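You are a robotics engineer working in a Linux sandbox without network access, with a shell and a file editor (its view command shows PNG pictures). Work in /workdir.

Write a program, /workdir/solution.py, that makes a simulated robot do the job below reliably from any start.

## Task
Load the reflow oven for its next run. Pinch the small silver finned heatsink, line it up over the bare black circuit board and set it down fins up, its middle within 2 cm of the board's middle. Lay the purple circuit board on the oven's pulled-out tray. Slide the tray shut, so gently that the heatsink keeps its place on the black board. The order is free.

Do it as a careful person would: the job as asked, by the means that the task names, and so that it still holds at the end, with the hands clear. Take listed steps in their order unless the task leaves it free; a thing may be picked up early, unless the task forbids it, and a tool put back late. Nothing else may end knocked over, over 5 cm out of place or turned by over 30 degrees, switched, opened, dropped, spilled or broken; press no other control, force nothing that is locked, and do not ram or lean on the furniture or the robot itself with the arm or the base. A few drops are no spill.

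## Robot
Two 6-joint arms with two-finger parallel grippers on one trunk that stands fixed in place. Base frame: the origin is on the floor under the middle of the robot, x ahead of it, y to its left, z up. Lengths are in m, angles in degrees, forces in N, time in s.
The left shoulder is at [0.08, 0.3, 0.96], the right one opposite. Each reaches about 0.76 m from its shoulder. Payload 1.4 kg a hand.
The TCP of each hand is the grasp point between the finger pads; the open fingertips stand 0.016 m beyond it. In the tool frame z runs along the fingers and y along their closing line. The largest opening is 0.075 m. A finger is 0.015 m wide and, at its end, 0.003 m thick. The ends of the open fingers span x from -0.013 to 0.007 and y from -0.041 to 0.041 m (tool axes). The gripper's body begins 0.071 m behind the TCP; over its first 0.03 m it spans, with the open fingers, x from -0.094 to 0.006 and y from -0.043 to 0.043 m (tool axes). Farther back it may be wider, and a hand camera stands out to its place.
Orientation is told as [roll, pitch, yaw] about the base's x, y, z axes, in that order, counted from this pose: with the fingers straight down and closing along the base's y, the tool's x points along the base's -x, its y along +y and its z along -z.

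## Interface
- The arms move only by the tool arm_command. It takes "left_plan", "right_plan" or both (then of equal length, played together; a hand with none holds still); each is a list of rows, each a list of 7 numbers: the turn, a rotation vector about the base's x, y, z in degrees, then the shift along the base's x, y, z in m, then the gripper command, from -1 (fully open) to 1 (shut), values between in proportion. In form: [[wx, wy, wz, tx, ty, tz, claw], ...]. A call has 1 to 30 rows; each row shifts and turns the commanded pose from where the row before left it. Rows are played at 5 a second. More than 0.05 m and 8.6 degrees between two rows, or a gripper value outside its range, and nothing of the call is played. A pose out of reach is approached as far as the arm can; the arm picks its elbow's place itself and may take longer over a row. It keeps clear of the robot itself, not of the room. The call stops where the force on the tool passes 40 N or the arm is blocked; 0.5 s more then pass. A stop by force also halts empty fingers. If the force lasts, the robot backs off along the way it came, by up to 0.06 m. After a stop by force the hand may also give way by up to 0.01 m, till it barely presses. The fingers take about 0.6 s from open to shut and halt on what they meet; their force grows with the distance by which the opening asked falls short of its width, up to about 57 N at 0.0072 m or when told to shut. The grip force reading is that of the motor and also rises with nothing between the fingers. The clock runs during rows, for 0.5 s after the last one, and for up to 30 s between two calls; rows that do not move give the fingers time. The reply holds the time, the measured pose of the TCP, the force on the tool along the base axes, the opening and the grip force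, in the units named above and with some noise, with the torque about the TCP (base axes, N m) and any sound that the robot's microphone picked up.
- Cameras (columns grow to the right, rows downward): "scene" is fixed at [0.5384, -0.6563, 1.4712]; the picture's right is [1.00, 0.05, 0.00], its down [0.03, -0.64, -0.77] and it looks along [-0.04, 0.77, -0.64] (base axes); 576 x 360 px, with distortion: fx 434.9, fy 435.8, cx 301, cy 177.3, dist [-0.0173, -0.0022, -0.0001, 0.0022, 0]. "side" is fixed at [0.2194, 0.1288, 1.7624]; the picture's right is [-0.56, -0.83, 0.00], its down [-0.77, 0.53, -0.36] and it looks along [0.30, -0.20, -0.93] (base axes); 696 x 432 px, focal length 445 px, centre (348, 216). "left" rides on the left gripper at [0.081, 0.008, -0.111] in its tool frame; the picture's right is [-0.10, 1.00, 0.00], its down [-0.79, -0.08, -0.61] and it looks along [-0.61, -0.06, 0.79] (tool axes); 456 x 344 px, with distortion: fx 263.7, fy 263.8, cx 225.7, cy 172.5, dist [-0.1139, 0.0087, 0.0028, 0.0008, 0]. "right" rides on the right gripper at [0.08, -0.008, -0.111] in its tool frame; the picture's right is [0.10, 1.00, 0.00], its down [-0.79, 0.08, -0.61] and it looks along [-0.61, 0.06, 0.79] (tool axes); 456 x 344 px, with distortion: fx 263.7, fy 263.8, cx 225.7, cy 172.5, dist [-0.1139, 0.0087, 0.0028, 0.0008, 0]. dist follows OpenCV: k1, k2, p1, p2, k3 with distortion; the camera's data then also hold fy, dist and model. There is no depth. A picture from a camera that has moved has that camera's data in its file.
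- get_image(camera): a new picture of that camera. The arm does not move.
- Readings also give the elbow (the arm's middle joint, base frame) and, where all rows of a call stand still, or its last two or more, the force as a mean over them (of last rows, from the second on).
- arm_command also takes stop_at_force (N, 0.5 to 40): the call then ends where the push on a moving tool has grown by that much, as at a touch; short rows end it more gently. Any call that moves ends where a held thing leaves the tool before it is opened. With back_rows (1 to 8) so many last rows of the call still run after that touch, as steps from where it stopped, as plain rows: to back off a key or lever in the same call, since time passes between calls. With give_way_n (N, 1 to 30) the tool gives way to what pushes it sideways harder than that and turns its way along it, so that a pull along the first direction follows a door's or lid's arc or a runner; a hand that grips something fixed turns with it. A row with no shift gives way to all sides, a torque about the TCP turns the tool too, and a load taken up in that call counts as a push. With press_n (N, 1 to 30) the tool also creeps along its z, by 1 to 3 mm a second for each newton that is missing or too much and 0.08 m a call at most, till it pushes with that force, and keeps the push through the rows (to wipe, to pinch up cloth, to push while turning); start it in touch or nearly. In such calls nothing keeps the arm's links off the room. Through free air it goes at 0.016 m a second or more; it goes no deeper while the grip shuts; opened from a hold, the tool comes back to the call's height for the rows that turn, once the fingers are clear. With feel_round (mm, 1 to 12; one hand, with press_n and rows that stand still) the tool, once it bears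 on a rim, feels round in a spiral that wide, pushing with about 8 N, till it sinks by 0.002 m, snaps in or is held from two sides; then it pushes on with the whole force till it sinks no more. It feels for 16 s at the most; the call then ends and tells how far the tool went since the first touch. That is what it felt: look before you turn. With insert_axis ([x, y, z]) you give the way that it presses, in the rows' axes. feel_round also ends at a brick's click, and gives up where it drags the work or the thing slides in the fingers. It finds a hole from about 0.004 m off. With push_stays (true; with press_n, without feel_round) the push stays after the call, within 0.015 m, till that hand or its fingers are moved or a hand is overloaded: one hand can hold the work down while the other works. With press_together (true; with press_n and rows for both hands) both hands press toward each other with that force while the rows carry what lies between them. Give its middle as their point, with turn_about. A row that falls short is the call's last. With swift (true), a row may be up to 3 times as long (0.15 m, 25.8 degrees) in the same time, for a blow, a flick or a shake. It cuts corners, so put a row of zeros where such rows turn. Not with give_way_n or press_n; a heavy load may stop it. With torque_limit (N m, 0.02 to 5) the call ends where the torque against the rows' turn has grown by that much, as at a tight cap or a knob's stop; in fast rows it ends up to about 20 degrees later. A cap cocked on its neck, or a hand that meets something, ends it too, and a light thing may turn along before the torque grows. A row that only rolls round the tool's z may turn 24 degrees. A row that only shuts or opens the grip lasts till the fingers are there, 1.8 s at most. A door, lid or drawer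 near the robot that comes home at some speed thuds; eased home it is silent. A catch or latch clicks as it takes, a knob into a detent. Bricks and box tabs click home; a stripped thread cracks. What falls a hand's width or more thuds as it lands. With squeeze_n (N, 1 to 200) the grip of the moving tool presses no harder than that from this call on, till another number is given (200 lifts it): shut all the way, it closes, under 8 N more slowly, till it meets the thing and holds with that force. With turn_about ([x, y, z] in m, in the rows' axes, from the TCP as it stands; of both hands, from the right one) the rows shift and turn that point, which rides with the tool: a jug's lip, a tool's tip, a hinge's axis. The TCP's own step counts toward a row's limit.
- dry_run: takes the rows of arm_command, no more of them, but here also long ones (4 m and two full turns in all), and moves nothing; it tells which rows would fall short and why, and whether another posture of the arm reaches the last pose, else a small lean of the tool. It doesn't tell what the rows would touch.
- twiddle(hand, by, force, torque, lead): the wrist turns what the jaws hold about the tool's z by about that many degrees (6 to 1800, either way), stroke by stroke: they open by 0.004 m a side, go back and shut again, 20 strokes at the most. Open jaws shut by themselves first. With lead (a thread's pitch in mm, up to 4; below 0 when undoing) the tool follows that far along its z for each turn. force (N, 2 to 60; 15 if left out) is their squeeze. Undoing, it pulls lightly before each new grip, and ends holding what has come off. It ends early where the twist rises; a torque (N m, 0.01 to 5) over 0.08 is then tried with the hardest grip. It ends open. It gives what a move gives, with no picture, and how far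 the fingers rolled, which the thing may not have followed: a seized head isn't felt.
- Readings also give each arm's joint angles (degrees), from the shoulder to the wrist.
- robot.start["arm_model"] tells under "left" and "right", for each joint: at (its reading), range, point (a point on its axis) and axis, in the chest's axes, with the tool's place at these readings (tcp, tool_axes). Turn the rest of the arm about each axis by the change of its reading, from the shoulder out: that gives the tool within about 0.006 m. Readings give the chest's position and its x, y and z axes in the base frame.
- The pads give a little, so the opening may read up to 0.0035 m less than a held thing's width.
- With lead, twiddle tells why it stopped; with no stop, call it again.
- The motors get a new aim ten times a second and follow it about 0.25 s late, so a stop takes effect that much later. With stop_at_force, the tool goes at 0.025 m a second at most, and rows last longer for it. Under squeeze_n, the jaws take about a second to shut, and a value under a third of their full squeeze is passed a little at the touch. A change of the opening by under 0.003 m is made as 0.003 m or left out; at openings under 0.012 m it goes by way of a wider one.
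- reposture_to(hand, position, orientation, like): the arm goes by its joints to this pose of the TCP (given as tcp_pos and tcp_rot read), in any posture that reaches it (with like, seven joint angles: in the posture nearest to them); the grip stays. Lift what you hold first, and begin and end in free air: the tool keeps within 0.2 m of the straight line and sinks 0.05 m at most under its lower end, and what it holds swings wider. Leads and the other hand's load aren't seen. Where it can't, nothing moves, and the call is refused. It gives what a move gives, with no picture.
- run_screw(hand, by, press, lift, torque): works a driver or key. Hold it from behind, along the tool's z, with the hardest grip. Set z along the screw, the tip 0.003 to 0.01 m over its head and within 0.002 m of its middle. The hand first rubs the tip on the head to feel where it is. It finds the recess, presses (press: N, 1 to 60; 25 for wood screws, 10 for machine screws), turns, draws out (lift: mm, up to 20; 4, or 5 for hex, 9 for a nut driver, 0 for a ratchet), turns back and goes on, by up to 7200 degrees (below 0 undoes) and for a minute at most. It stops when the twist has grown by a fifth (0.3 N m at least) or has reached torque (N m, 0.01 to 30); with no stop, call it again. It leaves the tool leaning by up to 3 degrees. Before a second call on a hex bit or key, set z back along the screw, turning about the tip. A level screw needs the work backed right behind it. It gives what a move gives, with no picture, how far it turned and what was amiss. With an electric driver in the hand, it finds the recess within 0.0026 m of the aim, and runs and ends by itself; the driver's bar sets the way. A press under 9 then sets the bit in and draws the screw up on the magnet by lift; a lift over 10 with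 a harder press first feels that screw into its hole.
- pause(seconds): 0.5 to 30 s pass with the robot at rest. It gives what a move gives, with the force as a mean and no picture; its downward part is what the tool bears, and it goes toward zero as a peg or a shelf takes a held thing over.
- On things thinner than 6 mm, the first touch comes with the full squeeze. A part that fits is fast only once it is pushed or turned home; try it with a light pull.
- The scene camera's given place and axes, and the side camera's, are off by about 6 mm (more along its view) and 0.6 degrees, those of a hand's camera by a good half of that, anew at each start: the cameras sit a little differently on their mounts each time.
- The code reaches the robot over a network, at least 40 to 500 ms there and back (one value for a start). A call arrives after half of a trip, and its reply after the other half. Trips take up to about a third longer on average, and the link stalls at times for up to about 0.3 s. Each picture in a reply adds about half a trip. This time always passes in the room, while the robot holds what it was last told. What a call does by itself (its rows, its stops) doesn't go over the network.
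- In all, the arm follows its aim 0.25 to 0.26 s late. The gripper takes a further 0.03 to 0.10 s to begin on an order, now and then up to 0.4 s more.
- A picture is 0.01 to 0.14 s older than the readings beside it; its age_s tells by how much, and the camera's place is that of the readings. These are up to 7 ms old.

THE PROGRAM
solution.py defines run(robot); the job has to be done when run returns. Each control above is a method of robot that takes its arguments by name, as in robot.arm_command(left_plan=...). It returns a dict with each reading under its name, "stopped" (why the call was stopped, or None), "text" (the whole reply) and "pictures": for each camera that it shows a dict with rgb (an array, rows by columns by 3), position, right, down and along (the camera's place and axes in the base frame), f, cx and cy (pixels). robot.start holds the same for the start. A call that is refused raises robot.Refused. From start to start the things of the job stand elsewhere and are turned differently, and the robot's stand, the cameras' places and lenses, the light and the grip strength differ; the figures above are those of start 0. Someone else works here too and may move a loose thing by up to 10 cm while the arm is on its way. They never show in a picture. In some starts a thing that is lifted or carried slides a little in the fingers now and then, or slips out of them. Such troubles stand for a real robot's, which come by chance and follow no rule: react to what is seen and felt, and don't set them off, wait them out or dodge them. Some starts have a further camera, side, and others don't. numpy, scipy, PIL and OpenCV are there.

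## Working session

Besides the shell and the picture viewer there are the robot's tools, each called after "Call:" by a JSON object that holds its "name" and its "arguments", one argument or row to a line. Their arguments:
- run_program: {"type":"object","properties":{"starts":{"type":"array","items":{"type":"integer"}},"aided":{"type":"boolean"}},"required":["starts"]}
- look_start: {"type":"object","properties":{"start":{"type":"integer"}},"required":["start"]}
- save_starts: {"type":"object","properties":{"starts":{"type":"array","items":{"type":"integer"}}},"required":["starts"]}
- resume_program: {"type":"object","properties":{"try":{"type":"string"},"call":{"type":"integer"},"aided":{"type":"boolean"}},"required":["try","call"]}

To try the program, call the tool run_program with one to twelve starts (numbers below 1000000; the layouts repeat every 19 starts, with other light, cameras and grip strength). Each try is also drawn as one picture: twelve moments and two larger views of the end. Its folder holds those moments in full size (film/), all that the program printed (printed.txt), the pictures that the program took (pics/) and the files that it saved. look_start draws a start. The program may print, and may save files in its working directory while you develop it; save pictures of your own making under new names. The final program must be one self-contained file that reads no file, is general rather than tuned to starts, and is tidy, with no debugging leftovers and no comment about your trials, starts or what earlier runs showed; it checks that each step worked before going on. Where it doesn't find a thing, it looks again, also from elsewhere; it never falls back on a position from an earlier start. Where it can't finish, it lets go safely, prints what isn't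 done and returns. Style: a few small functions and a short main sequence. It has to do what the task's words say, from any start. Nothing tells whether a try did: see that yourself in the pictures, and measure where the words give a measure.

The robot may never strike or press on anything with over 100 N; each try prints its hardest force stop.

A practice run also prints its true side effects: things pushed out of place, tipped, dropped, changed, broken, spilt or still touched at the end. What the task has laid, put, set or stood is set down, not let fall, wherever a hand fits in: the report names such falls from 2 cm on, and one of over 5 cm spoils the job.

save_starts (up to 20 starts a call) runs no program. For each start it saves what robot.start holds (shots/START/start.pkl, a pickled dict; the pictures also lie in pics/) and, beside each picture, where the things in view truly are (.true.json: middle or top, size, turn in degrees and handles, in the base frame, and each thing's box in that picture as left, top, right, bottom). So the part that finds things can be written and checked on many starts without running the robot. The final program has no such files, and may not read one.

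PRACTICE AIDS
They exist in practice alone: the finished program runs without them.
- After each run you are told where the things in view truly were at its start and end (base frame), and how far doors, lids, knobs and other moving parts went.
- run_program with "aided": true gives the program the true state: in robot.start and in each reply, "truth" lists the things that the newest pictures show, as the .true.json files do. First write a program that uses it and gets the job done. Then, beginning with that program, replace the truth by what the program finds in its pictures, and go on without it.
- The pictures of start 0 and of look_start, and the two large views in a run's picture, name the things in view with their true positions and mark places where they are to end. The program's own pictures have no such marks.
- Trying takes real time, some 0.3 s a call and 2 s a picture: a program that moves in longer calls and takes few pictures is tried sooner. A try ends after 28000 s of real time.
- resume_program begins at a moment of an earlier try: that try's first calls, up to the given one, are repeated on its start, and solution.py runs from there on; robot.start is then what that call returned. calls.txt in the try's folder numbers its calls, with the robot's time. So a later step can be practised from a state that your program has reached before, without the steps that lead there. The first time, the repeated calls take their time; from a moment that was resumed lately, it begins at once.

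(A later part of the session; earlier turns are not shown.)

View /workdir/view/a.png

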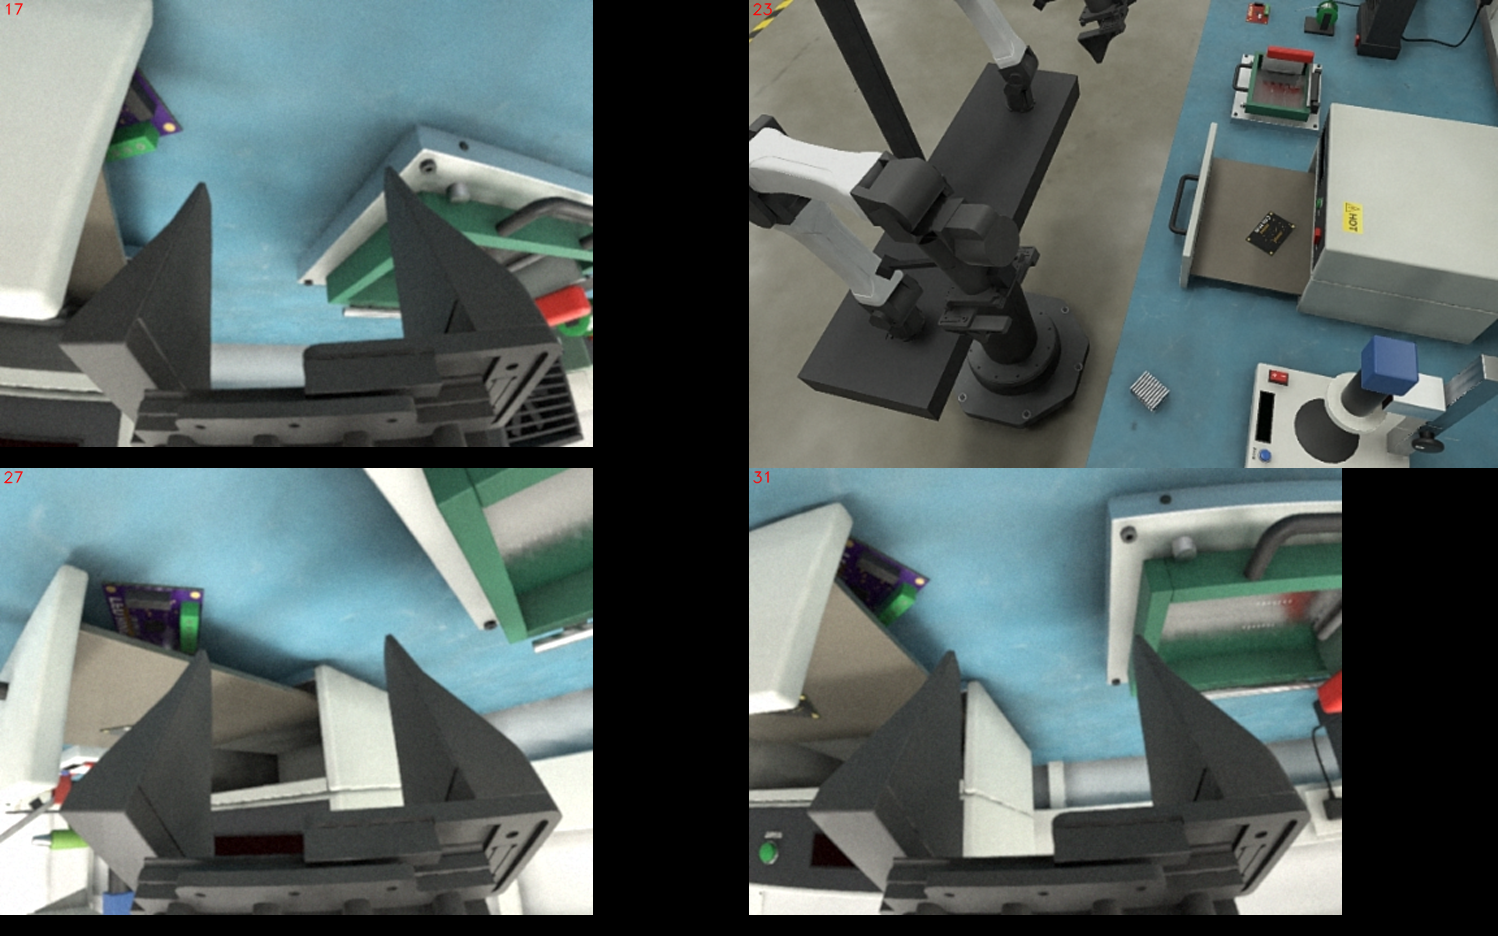

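```bash
cd /workdir/dev && wc -l p*.py && cat mk.sh && cat p1_model.py
```

```text
  185 p1_model.py
  324 p2_vision.py
  270 p3_robot.py
  479 p4_task.py
   86 p9_debug.py
   14 patches.py
   14 push.py
 1372 total
#!/bin/bash
cd /workdir/dev
cat p1_model.py p2_vision.py p3_robot.py p4_task.py > sol.py
if [ "$1" = final ]; then cp sol.py ../solution.py; else cat sol.py p9_debug.py > ../solution.py; fi
if [ "$1" = noside ]; then echo "HIDE_SIDE = True" >> ../solution.py; fi
python -c "import ast;ast.parse(open('/workdir/solution.py').read())"
"""Loads the reflow oven: heatsink onto the black board, purple board onto the tray, tray shut.

Work is done in the cell frame: its origin is on the floor under the middle of the pulled-out tray,
x runs into the oven, y to the left and z up. A hand pose is [x, y, z, yaw, pitch, roll]: pitch
leans the fingers forward from straight down, roll tilts their closing line. A part lies at a place
[x, y, z of its foot, yaw].
"""
import copy
import itertools
from contextlib import suppress
from dataclasses import dataclass, field

import cv2
import numpy as np
from scipy import ndimage
from scipy.spatial.transform import Rotation

# ---------------------------------------------------------------- the cell and the robot

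BENCH_Z, TRAY_Z, BOARD_THICKNESS, TRAVEL = 0.85, 0.886, 0.0016, 0.2

# Tints weigh a picture's red, green, blue and roughness; a thing outweighs its surroundings in its tint.
WHITE, DARK, BROWN, BLUE = (1, 0, 0, 0), (-1, 0, 0, 0), (1, 0, -1, 0), (-1, 0, 1, 0)
PURPLE, GREEN, YELLOW = (1, -1.4, 0.4, 0), (-0.7, 1.4, -0.7, 0), (1, 0.4, -1, 0)
GOLD, FINNED = (0.6, 0.6, -0.4, 0), (0.6, 0, -0.45, 1.5)

# Boxes as (low corner, high corner, tint).
PANEL = ((-0.116, -0.167, 0.863), (-0.1025, 0.167, 0.969), WHITE)
TRAY = ((-0.103, -0.15, 0.882), (0.102, 0.15, TRAY_Z), BROWN)
TRAY_AND_BELOW = ((-0.103, -0.15, BENCH_Z), TRAY[1], BROWN)
HANDLE = ((-0.158, -0.07, 0.894), (-0.116, 0.07, 0.906), DARK)
WINDOW = ((-0.1165, -0.069, 0.932), (-0.116, 0.069, 0.959), DARK)
OVEN_FRONT = [
    ((0.0995, -0.16, 0.981), (0.10, 0.16, 1.0545), DARK),       # fascia
    ((0.099, 0.003, 1.006), (0.10, 0.136, 1.038), DARK),        # display
    ((0.0995, -0.158, 0.884), (0.10, 0.158, 0.962), DARK),      # mouth
]
LANDMARKS = [
    ((0.10, -0.1695, 0.858), (0.40, 0.1695, 1.06), WHITE),      # oven
    ((0.0405, -0.469, 0.855), (0.279, -0.291, 0.88), WHITE),    # microscope base
    ((-0.08, 0.301, 0.857), (0.12, 0.539, 0.871), WHITE),       # stencil printer base
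    ((-0.2, -0.8, 0.82), (0.5, 0.8, BENCH_Z), BLUE),            # bench top
]
KEEP_OUT = [
    ((0.082, -0.135, 1.005), (0.10, -0.035, 1.04)),             # oven controls
    ((0.06, -0.455, 0.88), (0.09, -0.30, 0.895)),               # microscope controls
    ((0.11, -0.43, 0.95), (0.28, -0.33, 1.18)),                 # microscope head
    ((-0.095, 0.325, 0.87), (0.12, 0.515, 0.90)),               # stencil frame
    ((-0.04, 0.465, 0.90), (0.08, 0.515, 0.94)),                # squeegee
    ((-0.11, -0.70, 0.85), (0.15, -0.59, 0.875)),               # crimper base
    ((0.04, -0.68, 0.85), (0.15, -0.51, 0.91)),                 # crimper feed
    ((-0.04, -0.675, 0.88), (0.15, -0.625, 1.05)),              # crimper head
    ((-0.17, -0.67, 1.0), (-0.04, -0.63, 1.16)),                # crimper lever
]
TRUNK = ((-0.1, -0.42, 0.78), (0.175, 0.42, 0.87))              # in the base frame
UPPER_ARM, FOREARM, WRIST_LINK = 0.264, 0.252, 0.074
WRIST = np.array([-0.044, 0.0, -0.166])                         # in the tool frame
EYE = np.array([0.08, 0.0, -0.111])                             # the hand's camera
EYE_AXES = np.array([[0, 0.79, -0.61], [1, 0, 0], [0, 0.61, 0.79]])     # across, away from the fingers, along
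PINCH = np.array([-0.003, 0.0, 0.008])                          # where the pads take a low thing
FINGERS_DOWN = np.diag([-1.0, 1.0, -1.0])
MAX_OPENING = 0.075
FIXED_CAMERAS = ("scene", "side")

# Covariances of a pose's error, as [shift, turn in radians].
CAMERA_DOUBT = np.diag([0.008] * 3 + [0.01] * 3) ** 2
FIRST_DOUBT = np.diag([0.012] * 3 + [0.05] * 3) ** 2            # a hand before its first look
LEAST_DOUBT = np.diag([0.002] * 3 + [0.008] * 3) ** 2
DRIFT = np.diag([0.007] * 3 + [0.04] * 3) ** 2                  # what a metre of travel adds
RANDOM = np.random.default_rng(0)


def grid(*axes):
    return np.array(list(itertools.product(*axes)), float)


def turn_z(points, degrees):
    """Turns points about the vertical; the angles broadcast against the points."""
    points = np.asarray(points, float)
    c, s = np.cos(np.radians(degrees)), np.sin(np.radians(degrees))
    x, y, z = points[..., 0], points[..., 1], points[..., 2]
    return np.stack(np.broadcast_arrays(c * x - s * y, s * x + c * y, z), -1)


def wrap(degrees):
    return (degrees + 180) % 360 - 180


def tool_axes(poses):
    """Rotation matrices whose columns are the tool's x, y and z."""
    angles = poses[..., [3, 5, 4]].reshape(-1, 3) * [1, 1, -1]
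    turns = Rotation.from_euler("ZXY", angles, degrees=True).as_matrix()
    return turns.reshape(poses.shape[:-1] + (3, 3)) @ FINGERS_DOWN


def optimise(cost, low, high, first, rounds, seeds=()):
    """Evolutionary search within bounds; returns the cheapest parameters and their cost."""
    low, high = np.array(low, float), np.array(high, float)
    tries = np.clip(np.vstack([RANDOM.uniform(low, high, (first, len(low))), *seeds]), low, high)
    values, brood = cost(tries), max(first // 4, 40)
    for spread in np.geomspace(0.2, 0.015, rounds):
        keep = np.argsort(values)[:max(brood // 8, 6)]
        steps = RANDOM.normal(0, spread, (brood, len(low))) * (RANDOM.random((brood, len(low))) < 0.6)
        young = np.clip(tries[RANDOM.choice(keep, brood)] + steps * (high - low), low, high)
        tries, values = np.vstack([tries[keep], young]), np.r_[values[keep], cost(young)]
    return tries[values.argmin()], values.min()


def risk(gaps, scale=0.006):
    """The cost of a set of clearances: 1 for each that is nil, fading as it grows."""
    return (np.exp(-np.maximum(gaps, 0) / scale) + 10 * np.maximum(-gaps, 0) / scale).sum(-1)


def box_distance(points, boxes):
    """Signed distance from each point to the nearest box, up to 0.1 m."""
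    coords = np.moveaxis(points, -1, 0).astype(np.float32, order="C")
    nearest = np.full(points.shape[:-1], 0.1, np.float32)
    least, most = coords.reshape(3, -1).min(1) - 0.1, coords.reshape(3, -1).max(1) + 0.1
    for low, high, *_ in boxes:
        if (low > most).any() or (high < least).any():
            continue
        x, y, z = (np.maximum(float(a) - c, c - float(b)) for c, a, b in zip(coords, low, high))
        inside = np.minimum(np.maximum(np.maximum(x, y), z), 0)
        outside = np.sqrt(np.maximum(x, 0) ** 2 + np.maximum(y, 0) ** 2 + np.maximum(z, 0) ** 2)
        nearest = np.minimum(nearest, inside + outside)
    return nearest


def hand_balls(side, opening):
    """The hand as balls [x, y, z, radius] in the tool frame, less the very tips of the fingers."""
    housing = np.array([0.0895, 0.009 * side, -0.1225])
    balls = [(*housing, 0.014)]
    balls += [(*housing + turn_z(EYE_AXES @ corner, 6 * side), 0.001) for corner in grid(*[(-0.0095, 0.0095)] * 3)]
    balls += [(x, 0.008 * side, -0.121, 0.006) for x in np.arange(-0.01, 0.08, 0.012)]
    balls += [(-0.044, 0, z, 0.032) for z in (-0.115, -0.14, -0.165, -0.19)]
    balls += [(x, y, z, 0) for x, y, z in grid((-0.094, 0.006), np.linspace(-0.045, 0.045, 5), (-0.06, -0.09))]
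    balls += [(x, y, -0.09, 0) for x, y in grid((-0.07, -0.044, -0.02), (-0.045, 0.045))]
    for z, front, thickness in ((0.003, -0.02, 0.008), (-0.012, -0.04, 0.015), (-0.027, -0.065, 0.021),
                                (-0.042, -0.088, 0.027), (-0.06, -0.088, 0.03)):
        for x, sign in grid(np.linspace(front, 0.007, int(-front / 0.02) + 1), (-1, 1)):
            balls.append((x, sign * (opening / 2 + thickness), z, 0))
    return np.array(balls)


def hand_hulls(opening):
    """Convex sets of tool-frame points that together cover the hand."""
    finger = [(0.007, 0.016, 0.003), (-0.013, 0.016, 0.003), (0.007, -0.04, 0.03), (-0.088, -0.04, 0.022),
              (0.007, -0.06, 0.032), (-0.088, -0.06, 0.022)]
    hulls = [np.array([(x, sign * (opening / 2 + out), z) for x, z, thickness in finger for out in (0, thickness)])
             for sign in (-1, 1)]
    return hulls + [grid((-0.094, 0.003), (-0.045, 0.045), (-0.069, -0.101))]


def fingertips(opening):
    return grid((-0.013, 0.007), (-opening / 2 - 0.003, opening / 2 + 0.003), (0.016,))


def arm_posture(side, tcp, axes):
    """For base-frame tool poses: the reserve of reach (m; below 0 is out of reach) and the arm's balls."""
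    def dot(a, b):
        return (a * b).sum(-1)

    up = np.array([0.0, 0.0, 1.0])
    column = np.array([0.06, 0.3 * side, 0.96])
    wrist = tcp + axes @ WRIST
    ahead = (wrist - column) * [1, 1, 0]
    ahead /= np.linalg.norm(ahead, axis=-1, keepdims=True)
    across = np.cross(up, ahead)
    sideways = dot(axes[..., 2], across)
    link = axes[..., 2] - sideways[..., None] * across
    link /= np.linalg.norm(link, axis=-1, keepdims=True) + 1e-9
    motor = np.cross(link, across)
    knuckle, shoulder = wrist - WRIST_LINK * link, column + 0.02 * ahead
    out, rise = dot(knuckle - shoulder, ahead), (knuckle - shoulder)[..., 2]
    span = np.hypot(out, rise)
    bend = np.arccos(np.clip((span ** 2 - UPPER_ARM ** 2 - FOREARM ** 2) / (2 * UPPER_ARM * FOREARM), -1, 1))
    lean = np.arctan2(out, rise) - np.arctan2(FOREARM * np.sin(bend), UPPER_ARM + FOREARM * np.cos(bend))
    elbow = shoulder + UPPER_ARM * (np.sin(lean)[..., None] * ahead + np.cos(lean)[..., None] * up)
    nod = wrap(np.degrees(np.arctan2(dot(link, ahead), link[..., 2]) - lean - bend) - 13.7)
    swing = np.degrees(np.arcsin(np.clip(sideways, -1, 1)))
    roll = np.degrees(np.arccos(np.clip(-dot(motor, axes[..., 0]), -1, 1)))
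    joint_room = np.min([88 - abs(nod), 80 - abs(swing), 118 - roll, 150 - np.degrees(bend)], 0)
    reserve = np.minimum(UPPER_ARM + FOREARM - span, 0.0015 * joint_room)
    centres = [wrist + 0.06 * motor, wrist + 0.035 * motor, knuckle, 0.7 * knuckle + 0.3 * elbow]
    return reserve, np.stack(centres, -2), np.array([0.037, 0.04, 0.043, 0.04])
```

```bash
cd /workdir/dev && cat p2_vision.py
```

```text
# ---------------------------------------------------------------- pictures

def sample(image, pixels, outside=0.0):
    flat = pixels.reshape(-1, pixels.shape[-2], 2).astype(np.float32)
    values = cv2.remap(image, flat, None, cv2.INTER_LINEAR, borderValue=outside)
    return values.reshape(pixels.shape[:-1] + image.shape[2:])


def hidden(points, eye, boxes):
    """Which points are hidden from the eye by one of the boxes."""
    sight = eye - points + 1e-9
    blocked = np.zeros(points.shape[:-1], bool)
    for low, high, *_ in boxes:
        a, b = (np.add(low, 4e-4) - points) / sight, (np.add(high, -4e-4) - points) / sight
        enter, leave = np.minimum(a, b).max(-1), np.maximum(a, b).min(-1)
        blocked |= (enter < leave) & (leave > 0) & (enter < 1)
    return blocked


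def outline(boxes, eye):
    """Visible points on the boxes' silhouettes, with the edge's direction, the inward direction and the tint."""
    rows = []
    for low, high, tint in boxes:
        corners, facing = np.array([low, high]), np.array([eye < low, eye > high])
        for a, i, j in itertools.product(range(3), (0, 1), (0, 1)):
            b, c = (a + 1) % 3, (a + 2) % 3
            if facing[i, b] != facing[j, c]:
                away = np.hypot(corners[i, b] - eye[b], corners[j, c] - eye[c])
                first, last = np.arctan2([low[a] + 0.005 - eye[a], high[a] - 0.005 - eye[a]], away)
                order, inward = np.argsort([a, b, c]), np.array([0, 1 - 2 * i, 1 - 2 * j])
                for t in eye[a] + away * np.tan(np.arange(first, last, 0.014)):
                    rows.append([*np.array([t, corners[i, b], corners[j, c]])[order], *np.eye(3)[a], *inward[order], *tint])
    rows = np.array(rows)
    return np.split(rows[~hidden(rows[:, :3], eye, boxes + KEEP_OUT)], [3, 6, 9], 1)


class View:
    """A picture with its camera's place and axes in the cell frame."""

    def __init__(self, picture, eye, axes):
        rgb = np.sqrt(picture["rgb"].astype(np.float32) / 255)
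        grain = rgb[..., 0] - cv2.GaussianBlur(rgb[..., 0], (0, 0), 1.5)
        self.image = np.dstack([cv2.GaussianBlur(rgb, (0, 0), 0.7), cv2.GaussianBlur(abs(grain), (0, 0), 1.5)])
        self.free = np.ones(rgb.shape[:2], np.float32)
        self.focal = np.array([picture["f"], picture.get("fy", picture["f"])])
        self.centre = np.array([picture["cx"], picture["cy"]])
        self.lens = picture.get("dist", np.zeros(5))
        self.eye, self.axes, self.registered = eye, axes, True

    def project(self, points):
        local = (points - self.eye) @ self.axes
        x, y = np.moveaxis(local[..., :2] / np.maximum(local[..., 2:], 1e-3), -1, 0)
        k1, k2, p1, p2 = self.lens[:4]
        r2 = np.minimum(x * x + y * y, 2.5)
        gain = 1 + r2 * (k1 + r2 * k2)
        bent = [x * gain + 2 * p1 * x * y + p2 * (r2 + 2 * x * x), y * gain + p1 * (r2 + 2 * y * y) + 2 * p2 * x * y]
        return np.stack(bent, -1) * self.focal + self.centre

    def cover(self, points, radius):
        """Leaves the convex hull of the points, widened by the radius, out of all measurements."""
        depth = (points - self.eye) @ self.axes[:, 2]
        if depth.min() > 0.01:
            filled = points[:, None, None] + np.linspace(0, 1, 4)[:, None] * (points - points[:, None])[:, :, None]
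            hull = cv2.convexHull(self.project(filled.reshape(-1, 3)).clip(-2000, 2000).astype(np.int32))
            cv2.fillConvexPoly(self.free, hull, 0)
            cv2.polylines(self.free, [hull], True, 0, int(2 * radius * self.focal[0] / depth.mean()) + 2)

    def rectify(self, points, blockers):
        """The picture's channels at a grid of points; not a number where they cannot be seen."""
        pixels = self.project(points)
        shade = hidden(points[::4, ::4], self.eye, blockers).astype(np.float32)
        unseen = (sample(self.free, pixels) < 0.99) | (cv2.resize(shade, points.shape[1::-1]) > 0)
        return np.where(unseen[..., None], np.float32("nan"), sample(self.image, pixels))

    def sharpness(self, points):
        """How finely a level surface is pictured at these points; about 1 for the fixed cameras."""
        distance = np.linalg.norm(points - self.eye, axis=-1)
        return np.float32((self.focal[0] / distance / 450) ** 2 * abs(self.eye[2] - points[..., 2]) / distance)

    def moved(self, error, pivot):
        """This view with its camera shifted, and turned about the pivot, by the error."""
        view, turn = copy.copy(self), Rotation.from_rotvec(error[3:]).as_matrix()
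        view.eye, view.axes = pivot + error[:3] + turn @ (self.eye - pivot), turn @ self.axes
        return view

    def edge_table(self, boxes, pivot, reach):
        """Scans across the boxes' outline, up to reach pixels to either side.

        Returns how each outline point moves across with the camera's error, how exact it is, and for each
        step of its scan the nearest edge: where that lies, how clear it is, and whether the spot is in view.
        """
        points, along, inward, tints = outline(boxes, self.eye)
        near = ((abs(self.project(points) - self.centre) < self.centre + reach).all(1)
                & ((points - self.eye) @ self.axes[:, 2] > 0.03))
        points, along, inward, tints = points[near], along[near], inward[near], tints[near]
        pixels = self.project(points)
        tangent = self.project(points + 0.001 * along) - pixels
        tangent /= np.linalg.norm(tangent, axis=1, keepdims=True) + 1e-9
        normal = tangent[:, ::-1] * [1, -1]
        normal *= np.sign(((self.project(points + 0.001 * inward) - pixels) * normal).sum(1, keepdims=True))
        slope = np.stack([((self.moved(1e-4 * step, pivot).project(points) - pixels) * normal).sum(1) / 1e-4
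                          for step in np.eye(6)], 1)
        noise = np.hypot(0.8, 0.0012 * self.focal[0] / np.linalg.norm(points - self.eye, axis=1))

        steps = np.arange(-reach, reach + 0.1, 0.5)
        lines = pixels[:, None] + steps[:, None] * normal[:, None]
        profile = np.mean([sample(self.image, lines + k * tangent[:, None]) for k in (-2, 0, 2)], 0)
        rise = np.roll(profile, -2, 1) - np.roll(profile, 2, 1)
        clear = np.maximum((rise * tints[:, None]).sum(-1), 0.3 * np.linalg.norm(rise[..., :3], axis=-1))
        visible = (ndimage.minimum_filter1d(sample(self.free, lines), 7, 1, mode="constant") > 0.99)
        peaks = visible & (clear > 0.02) & (clear == ndimage.maximum_filter1d(clear, 7, 1))
        _, (rows, nearest) = ndimage.distance_transform_edt(~peaks, (1e4, 1), return_indices=True)
        clarity = np.tanh(clear[rows, nearest] / 0.06) * peaks.any(1, keepdims=True)
        return slope, noise, np.stack([steps[nearest], clarity * visible, visible])

    def register(self, boxes, pivot, doubt):
        """Fits the boxes' outline to the picture's edges from many first guesses of the camera's error.

        Returns the corrected view, the error (a shift, and a turn about the pivot) and its covariance;
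        if the edges do not fit, the view is left as it is and marked as not registered.
        """
        prior, error = np.linalg.inv(doubt), np.zeros(6)
        for reach, spread, scales in ((70, 1.5, (12, 8, 5, 3, 2, 1.5, 1)), (16, 0.3, (3, 2, 1.5, 1, 1)), (6, 0, (1, 1))):
            slope, noise, table = self.moved(error, pivot).edge_table(boxes, pivot, reach)
            tries = error + spread * RANDOM.multivariate_normal(np.zeros(6), doubt, 400 if spread else 1)
            tries[0] = error
            for scale in scales:
                across = (tries - error) @ slope.T
                edge, clarity, visible = table[:, range(len(slope)), (2 * (across + reach) + 0.5).clip(0, 4 * reach).astype(int)]
                match = clarity / (1 + ((edge - across) / (scale * noise)) ** 2) ** 2
                merit = 0.3 * (match - 0.2 * visible).sum(1) - 0.5 * (tries @ prior * tries).sum(1)
                weight = 0.3 * match / (scale * noise ** 2)
                certainty = np.einsum("tn,ni,nj->tij", weight, slope, slope, optimize=True) + prior
                pull = (weight * (edge - across)) @ slope - tries @ prior
                tries = tries + np.linalg.solve(certainty, pull[..., None])[..., 0]
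            best = merit.argmax()
            error = tries[best]
        self.fit = int(match[best].sum()), int(visible[best].sum()), error @ prior @ error
        self.registered = match[best].sum() > max(10, 0.25 * visible[best].sum())
        if not self.registered:
            return self, np.zeros(6), doubt
        return self.moved(error, pivot), error, np.linalg.inv(certainty[best])

    def measure(self, marks, place, blockers):
        """Fits fine marks near a place, in distance and tilt too.

        Returns where their middle seems to be, the rotation vector from the place's pose to theirs, and the match.
        """
        middle = place[:3] + [0, 0, marks[0][0]]
        pairs = np.hstack([np.dstack([[inner, outer], np.full((2, len(inner)), z - marks[0][0])])
                           for z, _, inner, outer in marks])
        pairs, tints = turn_z(pairs, place[3]), np.vstack([[tint] * len(inner) for _, tint, inner, _ in marks])
        visible = ((sample(self.free, self.project(middle + pairs)) > 0.99)
                   & ~hidden(middle + pairs, self.eye, blockers)).all(0)
        if visible.mean() < 0.45:
            return middle, np.zeros(3), 0.0
        pairs, tints = pairs[:, visible], tints[visible]
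        sight = (middle - self.eye) / np.linalg.norm(middle - self.eye)
        across = np.cross(sight, (0, 0, 1)) / np.hypot(*sight[:2])
        slides = np.array([across, np.cross(across, sight), sight])

        def match(fits, enough):
            turns = Rotation.from_rotvec(fits[:, 3:]).as_matrix().transpose(0, 2, 1)
            points = (middle + fits[:, :3] @ slides)[:, None, None] + pairs @ turns[:, None]
            colours = sample(self.image, self.project(points))
            return np.tanh(((colours[:, 0] - colours[:, 1]) * tints).sum(-1) / enough).mean(1)

        def cost(fits):
            plausible = 3 * (fits[:, 3:5] ** 2).sum(1) + 20 * fits[:, 2] ** 2
            return plausible - match(fits, 0.08)

        play = np.array([0.014, 0.011, 0.018, 0.01, 0.01, 0.1])
        fit, _ = optimise(cost, -play, play, 5000, 5, [np.zeros(6)])
        play = np.array([0.002, 0.002, 0.008, 0.07, 0.07, 0.05])
        fit, _ = optimise(lambda fits: cost(fits) - match(fits, 0.25), fit - play, fit + play, 600, 10, [fit])
        return middle + fit[:3] @ slides, fit[3:], match(fit[None], 0.04)[0]


def mark(x, y, z, tint, gap=0.003, step=0.008):
    """A level rectangle that stands out in its tint, as pairs of points just inside and outside its border."""
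    inner, outer = [], []
    for axis, (span, other) in enumerate(((x, y), (y, x))):
        count = max(1, round((other[1] - other[0]) / step))
        inset = min(gap, (span[1] - span[0]) / 2)
        for t, (edge, sign) in itertools.product(np.arange(0.5, count) / count, zip(span, (1, -1))):
            along = other[0] + t * (other[1] - other[0])
            inner.append(np.roll([edge + sign * inset, along], axis))
            outer.append(np.roll([edge - sign * gap, along], axis))
    return z, tint, np.array(inner), np.array(outer)


def search(views, marks, zone, level, yaws, blockers=(), pitch=0.005):
    """The places in the zone where the marks match the views, each with its quality (0 to 1), best first."""
    size = max(np.linalg.norm(outer, axis=1).max() for *_, outer in marks) + 0.015
    cell_size = pitch / 4
    corner = np.array([zone[0][0], zone[1][0]]) - size
    plane = np.stack(np.meshgrid(*[np.arange(low - size, high + size, cell_size) for low, high in zone]), -1)
    groups = []
    for z in sorted({m[0] for m in marks}):
        points = np.dstack([plane, np.full(plane.shape[:2], level + z)])
        plans = [view.rectify(points, blockers) for view in views]
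        for tint in sorted({m[1] for m in marks if m[0] == z}):
            pairs = np.stack([np.vstack([m[k] for m in marks if m[:2] == (z, tint)]) for k in (2, 3)])
            groups.append((pairs, [plan @ np.float32(tint) for plan in plans]))

    def match(spots, yaw, thin=1):
        at = ((spots - corner) / cell_size).astype(np.float32)[:, None]
        c, s = np.cos(np.radians(yaw))[..., None], np.sin(np.radians(yaw))[..., None]
        weights = [view.sharpness(np.c_[spots, np.full(len(spots), level)])[:, None] for view in views]
        evidence, seen, count = 0, 0, 0
        for pairs, layers in groups:
            inner, outer = (at + np.float32(np.stack([c * x - s * y, s * x + c * y], -1) / cell_size)
                            for x, y in pairs[:, ::thin].transpose(0, 2, 1))
            total, heard = 0, 1e-9
            for layer, weight in zip(layers, weights):
                contrast = np.tanh((sample(layer, inner, np.nan) - sample(layer, outer, np.nan)) / 0.08)
                visible = np.isfinite(contrast)
                total = total + weight * np.where(visible, np.maximum(contrast, 0.6 * contrast), 0)
                heard = heard + weight * visible
            evidence, seen = evidence + (total / heard).sum(1), seen + (heard > 1e-6).sum(1)
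            count += inner.shape[1]
        return evidence / np.maximum(seen, 0.8 * count)

    spots = grid(*[np.arange(low, high + 1e-6, pitch) for low, high in zone])
    coarse = np.array([match(spots, np.array(yaw), 3) for yaw in yaws])
    found, play = [], np.array([1.5 * pitch, 1.5 * pitch, abs(yaws[1] - yaws[0])])
    for _ in range(8):
        k, i = np.unravel_index(coarse.argmax(), coarse.shape)
        seed = np.r_[spots[i], yaws[k]]
        (x, y, yaw), cost = optimise(lambda p: -match(p[:, :2], p[:, 2]), seed - play, seed + play, 200, 5, [seed])
        found.append((np.array([x, y, level, wrap(yaw)]), -cost))
        coarse[np.ix_(abs(wrap(yaws - yaws[k])) < 40, np.linalg.norm(spots - spots[i], axis=1) < 0.02)] = -1
    return sorted(found, key=lambda candidate: -candidate[1])


# ---------------------------------------------------------------- the parts

@dataclass
class Grip:
    """A way to pinch a part, in the part's frame."""
    point: tuple        # where the pads close
    heading: float      # the hand's yaw
    width: float
    opening: float      # of the fingers on their way in
    height: float       # of the fingertips over the part's foot
    play: float         # how far the pinch may move toward the hand

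    @property
    def release(self):
        return self.width + 0.02


@dataclass(eq=False)
class Part:
    name: str
    size: tuple
    marks: list         # to find it by
    details: list       # to measure it by from nearby
    grips: list
    clear: float        # a match of its marks that nothing else comes up to
    period: float = 360
    grain: tuple = (0, 0, 0)                        # the direction in which its details follow closely
    place: np.ndarray = None
    base: "Part" = None                             # what it belongs on, if not the bare tray
    misses: list = field(default_factory=list)      # places where it seemed to be, but could not be got

    @property
    def yaws(self):
        return np.arange(0, self.period, 12.0)

    def missed(self, place):
        return sum(np.linalg.norm(place[:2] - miss[:2]) < 0.025 for miss in self.misses)

    def points(self, places, counts=(3, 3, 2)):
        """A grid of points through the part's box, for each place."""
        spans = [np.linspace(-s / 2, s / 2, n) for s, n in zip(self.size[:2], counts)]
        local = grid(*spans, np.linspace(0, self.size[2], counts[2]))
        return places[..., None, :3] + turn_z(local, places[..., 3:])

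    def distance(self, points):
        length, width, height = self.size
        box = (-length / 2, -width / 2, 0), (length / 2, width / 2, height)
        return box_distance(turn_z(points - self.place[:3], -self.place[3]), [box])


def disc(x, y, z, tint, gap, count):
    """A round spot of 2.8 mm radius, given as a mark is."""
    ring = turn_z([1, 0, 0], np.arange(count) * 360 / count)[:, :2]
    return z, tint, (x, y) + (0.0028 - gap) * ring, (x, y) + (0.0028 + gap) * ring


def make_heatsink():
    top, fins = 0.022, np.linspace(-0.02425, 0.02425, 10)
    flanks, ends = grid(fins, np.linspace(-0.016, 0.016, 4)), grid(fins, (-0.0188, 0.0188))
    details = [(top, WHITE, flanks, flanks + (step, 0)) for step in (-0.0022, 0.0022)]
    outermost = grid(fins[[0, -1]], np.linspace(-0.016, 0.016, 16))
    details += [(top, WHITE, ends, ends * (1, 1.13))] * 2 + [(top, WHITE, outermost, outermost * (11 / 9, 1))]
    grips = [Grip((0, 0, 0), heading, 0.04, 0.064, 0.007, 0.012) for heading in (0, 180)]
    grips += [Grip((0, 0, 0), heading, 0.05, 0.072, 0.007, 0.008) for heading in (90, 270)]
    marks = [mark((-0.025, 0.025), (-0.02, 0.02), top, FINNED, 0.0035, 0.004)]
    return Part("heatsink", (0.05, 0.04, top), marks, details, grips, 0.62, 180, (1, 0, 0))


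def make_boards():
    top, corners = BOARD_THICKNESS, grid((-0.04, 0.04), (-0.025, 0.025))
    pads = [disc(x, y, top, GOLD, 0.0022, 4) for x, y in corners]
    fine_pads = [disc(x, y, top, YELLOW, 0.0011, 12) for x, y in corners]
    rows = [((-0.0135, 0.0135), y) for y in ((0.012, 0.018), (-0.018, -0.012))]
    black = Part("black board", (0.09, 0.06, top),
                 pads + [mark(*row, top, GOLD, 0.0025) for row in rows] +
                 [mark((-0.045, 0.045), (-0.03, 0.03), top, DARK, 0.002, 0.01),
                  mark((-0.032, 0.017), (-0.028, -0.02), top, GOLD, 0.002, 0.012)],
                 fine_pads + [mark(*row, top, YELLOW, 0.0012, 0.004) for row in rows], [], 0.38)
    block = (-0.032, 0.017), (0.0175, 0.0275), 0.0135, GREEN
    purple = Part("purple board", (0.09, 0.06, 0.014),
                  pads + [mark((-0.045, 0.045), (-0.03, 0.03), top, PURPLE, 0.0025), mark(*block, 0.004, 0.005),
                          mark((-0.031, 0.017), (-0.027, -0.017), top, GOLD, 0.002, 0.012)] +
                  [disc(x, 0.008, 0.013, WHITE, 0.0022, 4) for x in (0.022, 0.033)],
                  fine_pads + [disc(0.032, -0.018, top, YELLOW, 0.0011, 8), mark(*block, 0.0012, 0.007)],
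                  [Grip((-0.006, 0.0225, 0), heading, 0.01, 0.032, 0.004, 0.012) for heading in (0, 180)] +
                  [Grip((-0.038, -0.0025, 0), heading, 0.008, 0.032, 0.003, 0.004) for heading in (90, 270)], 0.4)
    return black, purple
```

```bash
cd /workdir/dev && cat p3_robot.py
```

```text
# ---------------------------------------------------------------- the cell as seen, and the hands

NO_LOAD = np.zeros((0, 3))


class Setback(Exception):
    """A step did not work out; the job may go on after a fresh look."""


def camera_pose(picture):
    axes = np.array([picture["right"], picture["down"], picture["along"]]).T
    return np.array(picture["position"]), Rotation.from_matrix(axes).as_matrix()


class Cell:
    """Where the oven stands, what lies around it, and the cameras and hands that work there."""

    def __init__(self, robot, origin):
        self.robot, self.origin = robot, origin[:3]
        self.turn = Rotation.from_euler("z", origin[3], degrees=True).as_matrix()
        self.slid = 0.0
        self.parts = self.heatsink, self.black, self.purple = make_heatsink(), *make_boards()
        self.heatsink.base = self.black
        self.hands = [Hand(self, "left", 1), Hand(self, "right", -1)]
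        self.cameras = {name: None for name in FIXED_CAMERAS if name in robot.start["pictures"]}

    def from_base(self, points):
        return (points - self.origin) @ self.turn

    def to_base(self, points):
        return points @ self.turn.T + self.origin

    def on_drawer(self, *boxes):
        """The boxes as far as the drawer has slid."""
        step = [self.slid, 0, 0]
        return [(np.add(low, step), np.add(high, step), tint) for low, high, tint in boxes]

    def tray(self):
        """The low and high corner of what is out of the oven of the tray's top."""
        return np.add(TRAY[0][:2], (self.slid, 0)), np.array(TRAY[1][:2])

    def landmarks(self):
        return LANDMARKS + OVEN_FRONT + self.on_drawer(PANEL, TRAY, WINDOW)

    def fixtures(self):
        return LANDMARKS + KEEP_OUT + self.on_drawer(PANEL, TRAY_AND_BELOW, HANDLE)

    def distance(self, points, skip=()):
        """From each point to the nearest fixture, part or the robot's trunk."""
        trunk = self.from_base(np.array(TRUNK))
        gaps = [part.distance(points) for part in self.parts if part.place is not None and part not in skip]
        return np.min([box_distance(points, self.fixtures() + [trunk]), *gaps], 0)

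    def snap(self, camera):
        return self.robot.get_image(camera=camera)["pictures"][camera]

    def mask_arms(self, view, owner=None):
        for hand in self.hands:
            for hull in hand_hulls(hand.opening) + ([hand.load] if len(hand.load) else []):
                view.cover(hand.tcp + hull @ hand.axes.T, 0.003 if hand is owner else 0.008)
            if hand is not owner:
                for ends, radius in hand.limbs():
                    view.cover(np.array(ends), radius)

    def look(self):
        """Fresh views from the fixed cameras; each is registered to the landmarks once."""
        views = []
        for name, pose in self.cameras.items():
            picture = self.snap(name)
            eye, axes = camera_pose(picture)
            view = View(picture, *(pose or (self.from_base(eye), self.turn.T @ axes)))
            self.mask_arms(view)
            if pose is None:
                view = view.register(self.landmarks(), view.eye, CAMERA_DOUBT)[0]
                self.cameras[name] = (view.eye, view.axes) if view.registered else None
            views.append(view)
        return views


class Hand:
    """One arm. Its readings are corrected by what its camera sees of the landmarks."""

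    def __init__(self, cell, name, side):
        self.cell, self.name, self.side = cell, name, side
        self.shift, self.twist, self.doubt = np.zeros(3), np.eye(3), FIRST_DOUBT
        self.claw, self.load, self.poor_views = -1.0, NO_LOAD, []
        self.read(cell.robot.start)

    def read(self, reply):
        turn = Rotation.from_euler("xyz", reply[self.name + "_tcp_rot"], degrees=True).as_matrix()
        self.tcp = self.cell.from_base(np.array(reply[self.name + "_tcp_pos"])) + self.shift
        self.axes = self.twist @ self.cell.turn.T @ turn @ FINGERS_DOWN
        self.elbow = self.cell.from_base(np.array(reply[self.name + "_elbow"]))
        self.opening = reply[self.name + "_opening"]

    @property
    def pose(self):
        yaw, roll, pitch = Rotation.from_matrix(self.axes @ FINGERS_DOWN).as_euler("ZXY", degrees=True)
        return np.r_[self.tcp, yaw, -pitch, roll]

    def arm(self, tcp, axes):
        """The reserve of reach and the arm's balls for true tool poses."""
        cell = self.cell
        reserve, centres, radii = arm_posture(self.side, cell.to_base(tcp - self.shift), cell.turn @ self.twist.T @ axes)
        return reserve, cell.from_base(centres) + self.shift, radii

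    def limbs(self):
        """The arm as (end points, radius) of capsules."""
        motor, _, knuckle, _ = self.arm(self.tcp, self.axes)[1]
        wrist, palm, eye = self.tcp + np.array([WRIST, [-0.044, 0, -0.1], EYE]) @ self.axes.T
        shoulder = self.cell.from_base(np.array([0.08, 0.3 * self.side, 0.96]))
        return [((shoulder, self.elbow), 0.06), ((self.elbow, knuckle), 0.055), ((knuckle, wrist, motor), 0.05),
                ((wrist, palm), 0.04), ((palm, eye), 0.025)]

    def gaps(self, poses, opening, skip=(), landing=False):
        """For each pose the clearances of hand, load and arm, and last the reserve of reach.

        At a landing the fingertips are meant to be near what is under them, so they count as raised.
        """
        tcp, axes = poses[..., :3], tool_axes(poses)
        reserve, centres, radii = self.arm(tcp, axes)
        balls = hand_balls(self.side, opening)
        ends = fingertips(opening) if landing else np.vstack([fingertips(opening), self.load])
        points = tcp[..., None, :] + np.vstack([balls[:, :3], ends]) @ np.swapaxes(axes, -1, -2)
        points[..., len(balls):, 2] += 0.02 * landing
        gaps = self.cell.distance(np.concatenate([points, centres], -2), skip)
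        return np.concatenate([gaps - np.r_[balls[:, 3], np.zeros(len(ends)), radii], reserve[..., None] - 0.004], -1)

    def look(self):
        """A view from the hand's camera, registered to the landmarks."""
        picture = self.cell.snap(self.name)
        eye, axes = camera_pose(picture)
        lever = self.cell.from_base(eye) + self.shift - self.tcp
        view = View(picture, self.tcp + self.twist @ lever, self.twist @ self.cell.turn.T @ axes)
        self.cell.mask_arms(view, self)
        view, error, doubt = view.register(self.cell.landmarks(), self.tcp, self.doubt + LEAST_DOUBT)
        self.correct(error, doubt)
        return view

    def correct(self, error, doubt):
        turn = Rotation.from_rotvec(error[3:]).as_matrix()
        self.shift, self.twist, self.doubt = self.shift + error[:3], turn @ self.twist, doubt
        self.tcp, self.axes = self.tcp + error[:3], turn @ self.axes

    def align(self, point, tilt, eye, expected, play):
        """Corrects the hand by a level surface that seemed, from the eye, to lie at this point and tilt.

        The surface may itself be off sideways by the play, or by more if the surprise is large. Returns where it lies.
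        """
        surprise, sight = np.r_[expected - point, -tilt[:2]], (point - eye) / np.linalg.norm(point - eye)
        wander = max(play, surprise[:2] @ surprise[:2] / 0.04) ** 2
        noise = np.diag([wander + 1e-6, wander + 1e-6, 1e-6, 0.02 ** 2, 0.02 ** 2])
        noise[:3, :3] += 0.0025 ** 2 * np.outer(sight, sight)
        slope, doubt = np.eye(6)[:5], 4 * self.doubt + LEAST_DOUBT
        slope[:3, 3:] = np.cross(point - self.tcp, np.eye(3))
        trust = np.linalg.inv(slope @ doubt @ slope.T + noise)
        gain = doubt @ slope.T @ trust
        self.correct(gain @ surprise, doubt - gain @ slope @ doubt)
        return expected[:2] - wander * (trust @ surprise)[:2]

    def play(self, rows, **options):
        """Plays rows of [turn, shift] in the base frame; raises a setback if the arm is stopped."""
        for first in range(0, len(rows), 30):
            plan = [[*map(float, row), self.claw] for row in rows[first:first + 30]]
            before = self.pose
            try:
                reply = self.cell.robot.arm_command(**{self.name + "_plan": plan}, **options)
            except self.cell.robot.Refused as refusal:
                raise Setback(f"a move of the {self.name} arm was refused: {refusal}") from refusal
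            for hand in self.cell.hands:
                hand.read(reply)
            self.doubt = self.doubt + DRIFT * stride(self.pose - before)
            if reply["stopped"]:
                raise Setback(f"the {self.name} arm was stopped: {reply['stopped']}")

    def move(self, change, speed):
        """Commands a straight move by this change of pose, counted from where the hand is now."""
        count = int(np.ceil(stride(change) / (0.2 * speed) + 1e-6))
        path = self.pose + np.minimum(np.arange(count + 2) / count, 1)[:, None] * change
        axes = self.cell.turn @ self.twist.T @ tool_axes(path)
        turns = Rotation.from_matrix(axes[1:] @ axes[:-1].transpose(0, 2, 1)).as_rotvec(degrees=True)
        self.play(np.c_[turns, np.diff(path[:, :3], axis=0) @ self.cell.turn.T])

    def reach(self, pose, within=0.003, speed=0.06):
        """Goes straight to the pose, making up for what the soft joints fall short; backs off if it is held up."""
        start, strain = self.pose, np.zeros(6)
        for _ in range(4):
            if stride(pose - self.pose, 600) < within:
                return
            self.move(pose - self.pose, speed)
            strain += pose - self.pose
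            if np.linalg.norm(strain[:3]) > 0.034:
                back = start - self.pose
                self.move(back * min(1, 0.03 / stride(back + 1e-6)) - strain, 0.06)
                raise Setback(f"the {self.name} hand was held up on its way")

    def glide(self, start, end, skip, speed):
        """Follows a straight leg, in pieces that are the shorter the less room there is."""
        room = self.gaps(np.linspace(start, end, 16), self.opening, skip)[:, :-1].min()
        if room < 0.03 and stride(end - start) > max(1.5 * room, 0.02):
            self.glide(start, (start + end) / 2, skip, speed)
            self.glide((start + end) / 2, end, skip, speed)
        else:
            self.reach(end, np.clip(0.35 * room, 0.003, 0.012), speed)

    def travel(self, goal, skip=(), speed=0.1):
        """Goes to the pose by a route that keeps clear of everything but the skipped parts."""
        start = self.pose
        blend = np.clip(1 - abs(np.linspace(0, 3, 34)[:, None] - np.arange(4)), 0, 1)

        def corners(bends):
            return np.linspace(start, goal, 4) + np.pad(bends.reshape(-1, 2, 5), ((0, 0), (1, 1), (0, 1)))

        def cost(bends):
            poses = blend @ corners(bends)
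            legs = stride(np.diff(poses, axis=1))
            danger = 2 * risk(self.gaps(poses, self.opening, skip), 0.009)
            if len(self.load):      # carried low and over the bench, in case it slips
                danger += 20 * (poses[..., 2] - BENCH_Z).clip(0) + 100 * (-0.15 - poses[..., 0]).clip(0)
            return (legs * (1 + danger[:, 1:] + danger[:, :-1])).sum(1)

        for least_play, effort in ((0.03, 200), (0.08, 400), (0.15, 800)):
            play = min(least_play + stride(goal - start), 0.15) * np.array([1, 1, 1, 250, 200] * 2)
            bends, _ = optimise(cost, -play, play, effort, 12, [np.zeros(10), play * ([0, 0, 0.5, 0, 0] * 2)])
            route = corners(bends)[0]
            least = self.gaps(blend @ route, self.opening, skip).min(1)
            if least.min() > min(least[0] - 0.003, least[-1] - 0.003, 0.004):
                for leg in zip(route, route[1:]):
                    self.glide(*leg, skip, speed)
                return
        raise Setback(f"no clear way for the {self.name} hand")

    def creep(self, goal, way, give, step=0.004, speed=0.012, leeway=0.0):
        """Feels its way to the goal along a direction, step by step, steering back if it strays beyond the leeway.

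        A touch shows as command that does not turn into motion. Stops when that adds up to give, and returns it.
        """
        way, wound = np.array(way, float), 0.0
        while wound < give:
            gap = goal - self.pose
            ahead = gap[:3] @ way
            if ahead < 0.001:
                break
            length, before = np.clip(ahead, step / 2, step), self.tcp
            aside = gap - np.r_[ahead * way, 0, 0, 0]
            aside *= max(1 - leeway / (stride(aside) + 1e-9), 0) * (0.5 if wound < 0.003 else 0.2)
            self.move(aside + np.r_[length * way, 0, 0, 0], speed)
            moved = (self.tcp - before) @ way
            wound = 0.0 if moved > 0.6 * length else wound + length - moved
        return wound

    def set_opening(self, opening, **options):
        self.claw = 1 - 2 * opening / MAX_OPENING
        self.play(np.zeros((3, 6)), **options)

    def park(self):
        home = self.cell.from_base(np.array([0.28, 0.33 * self.side, 1.05]))
        if np.linalg.norm(home - self.tcp) > 0.03:
            self.travel(np.r_[home, 0, 20, 0], speed=0.15)


def stride(change, degrees=200):
    """The size of a change of pose in metres, with so many degrees counting as one."""
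    return np.sqrt((change[..., :3] ** 2).sum(-1) + (change[..., 3:] ** 2).sum(-1) / degrees ** 2)


def shifted(x, y, z):
    return np.array([x, y, z, 0, 0, 0])
```

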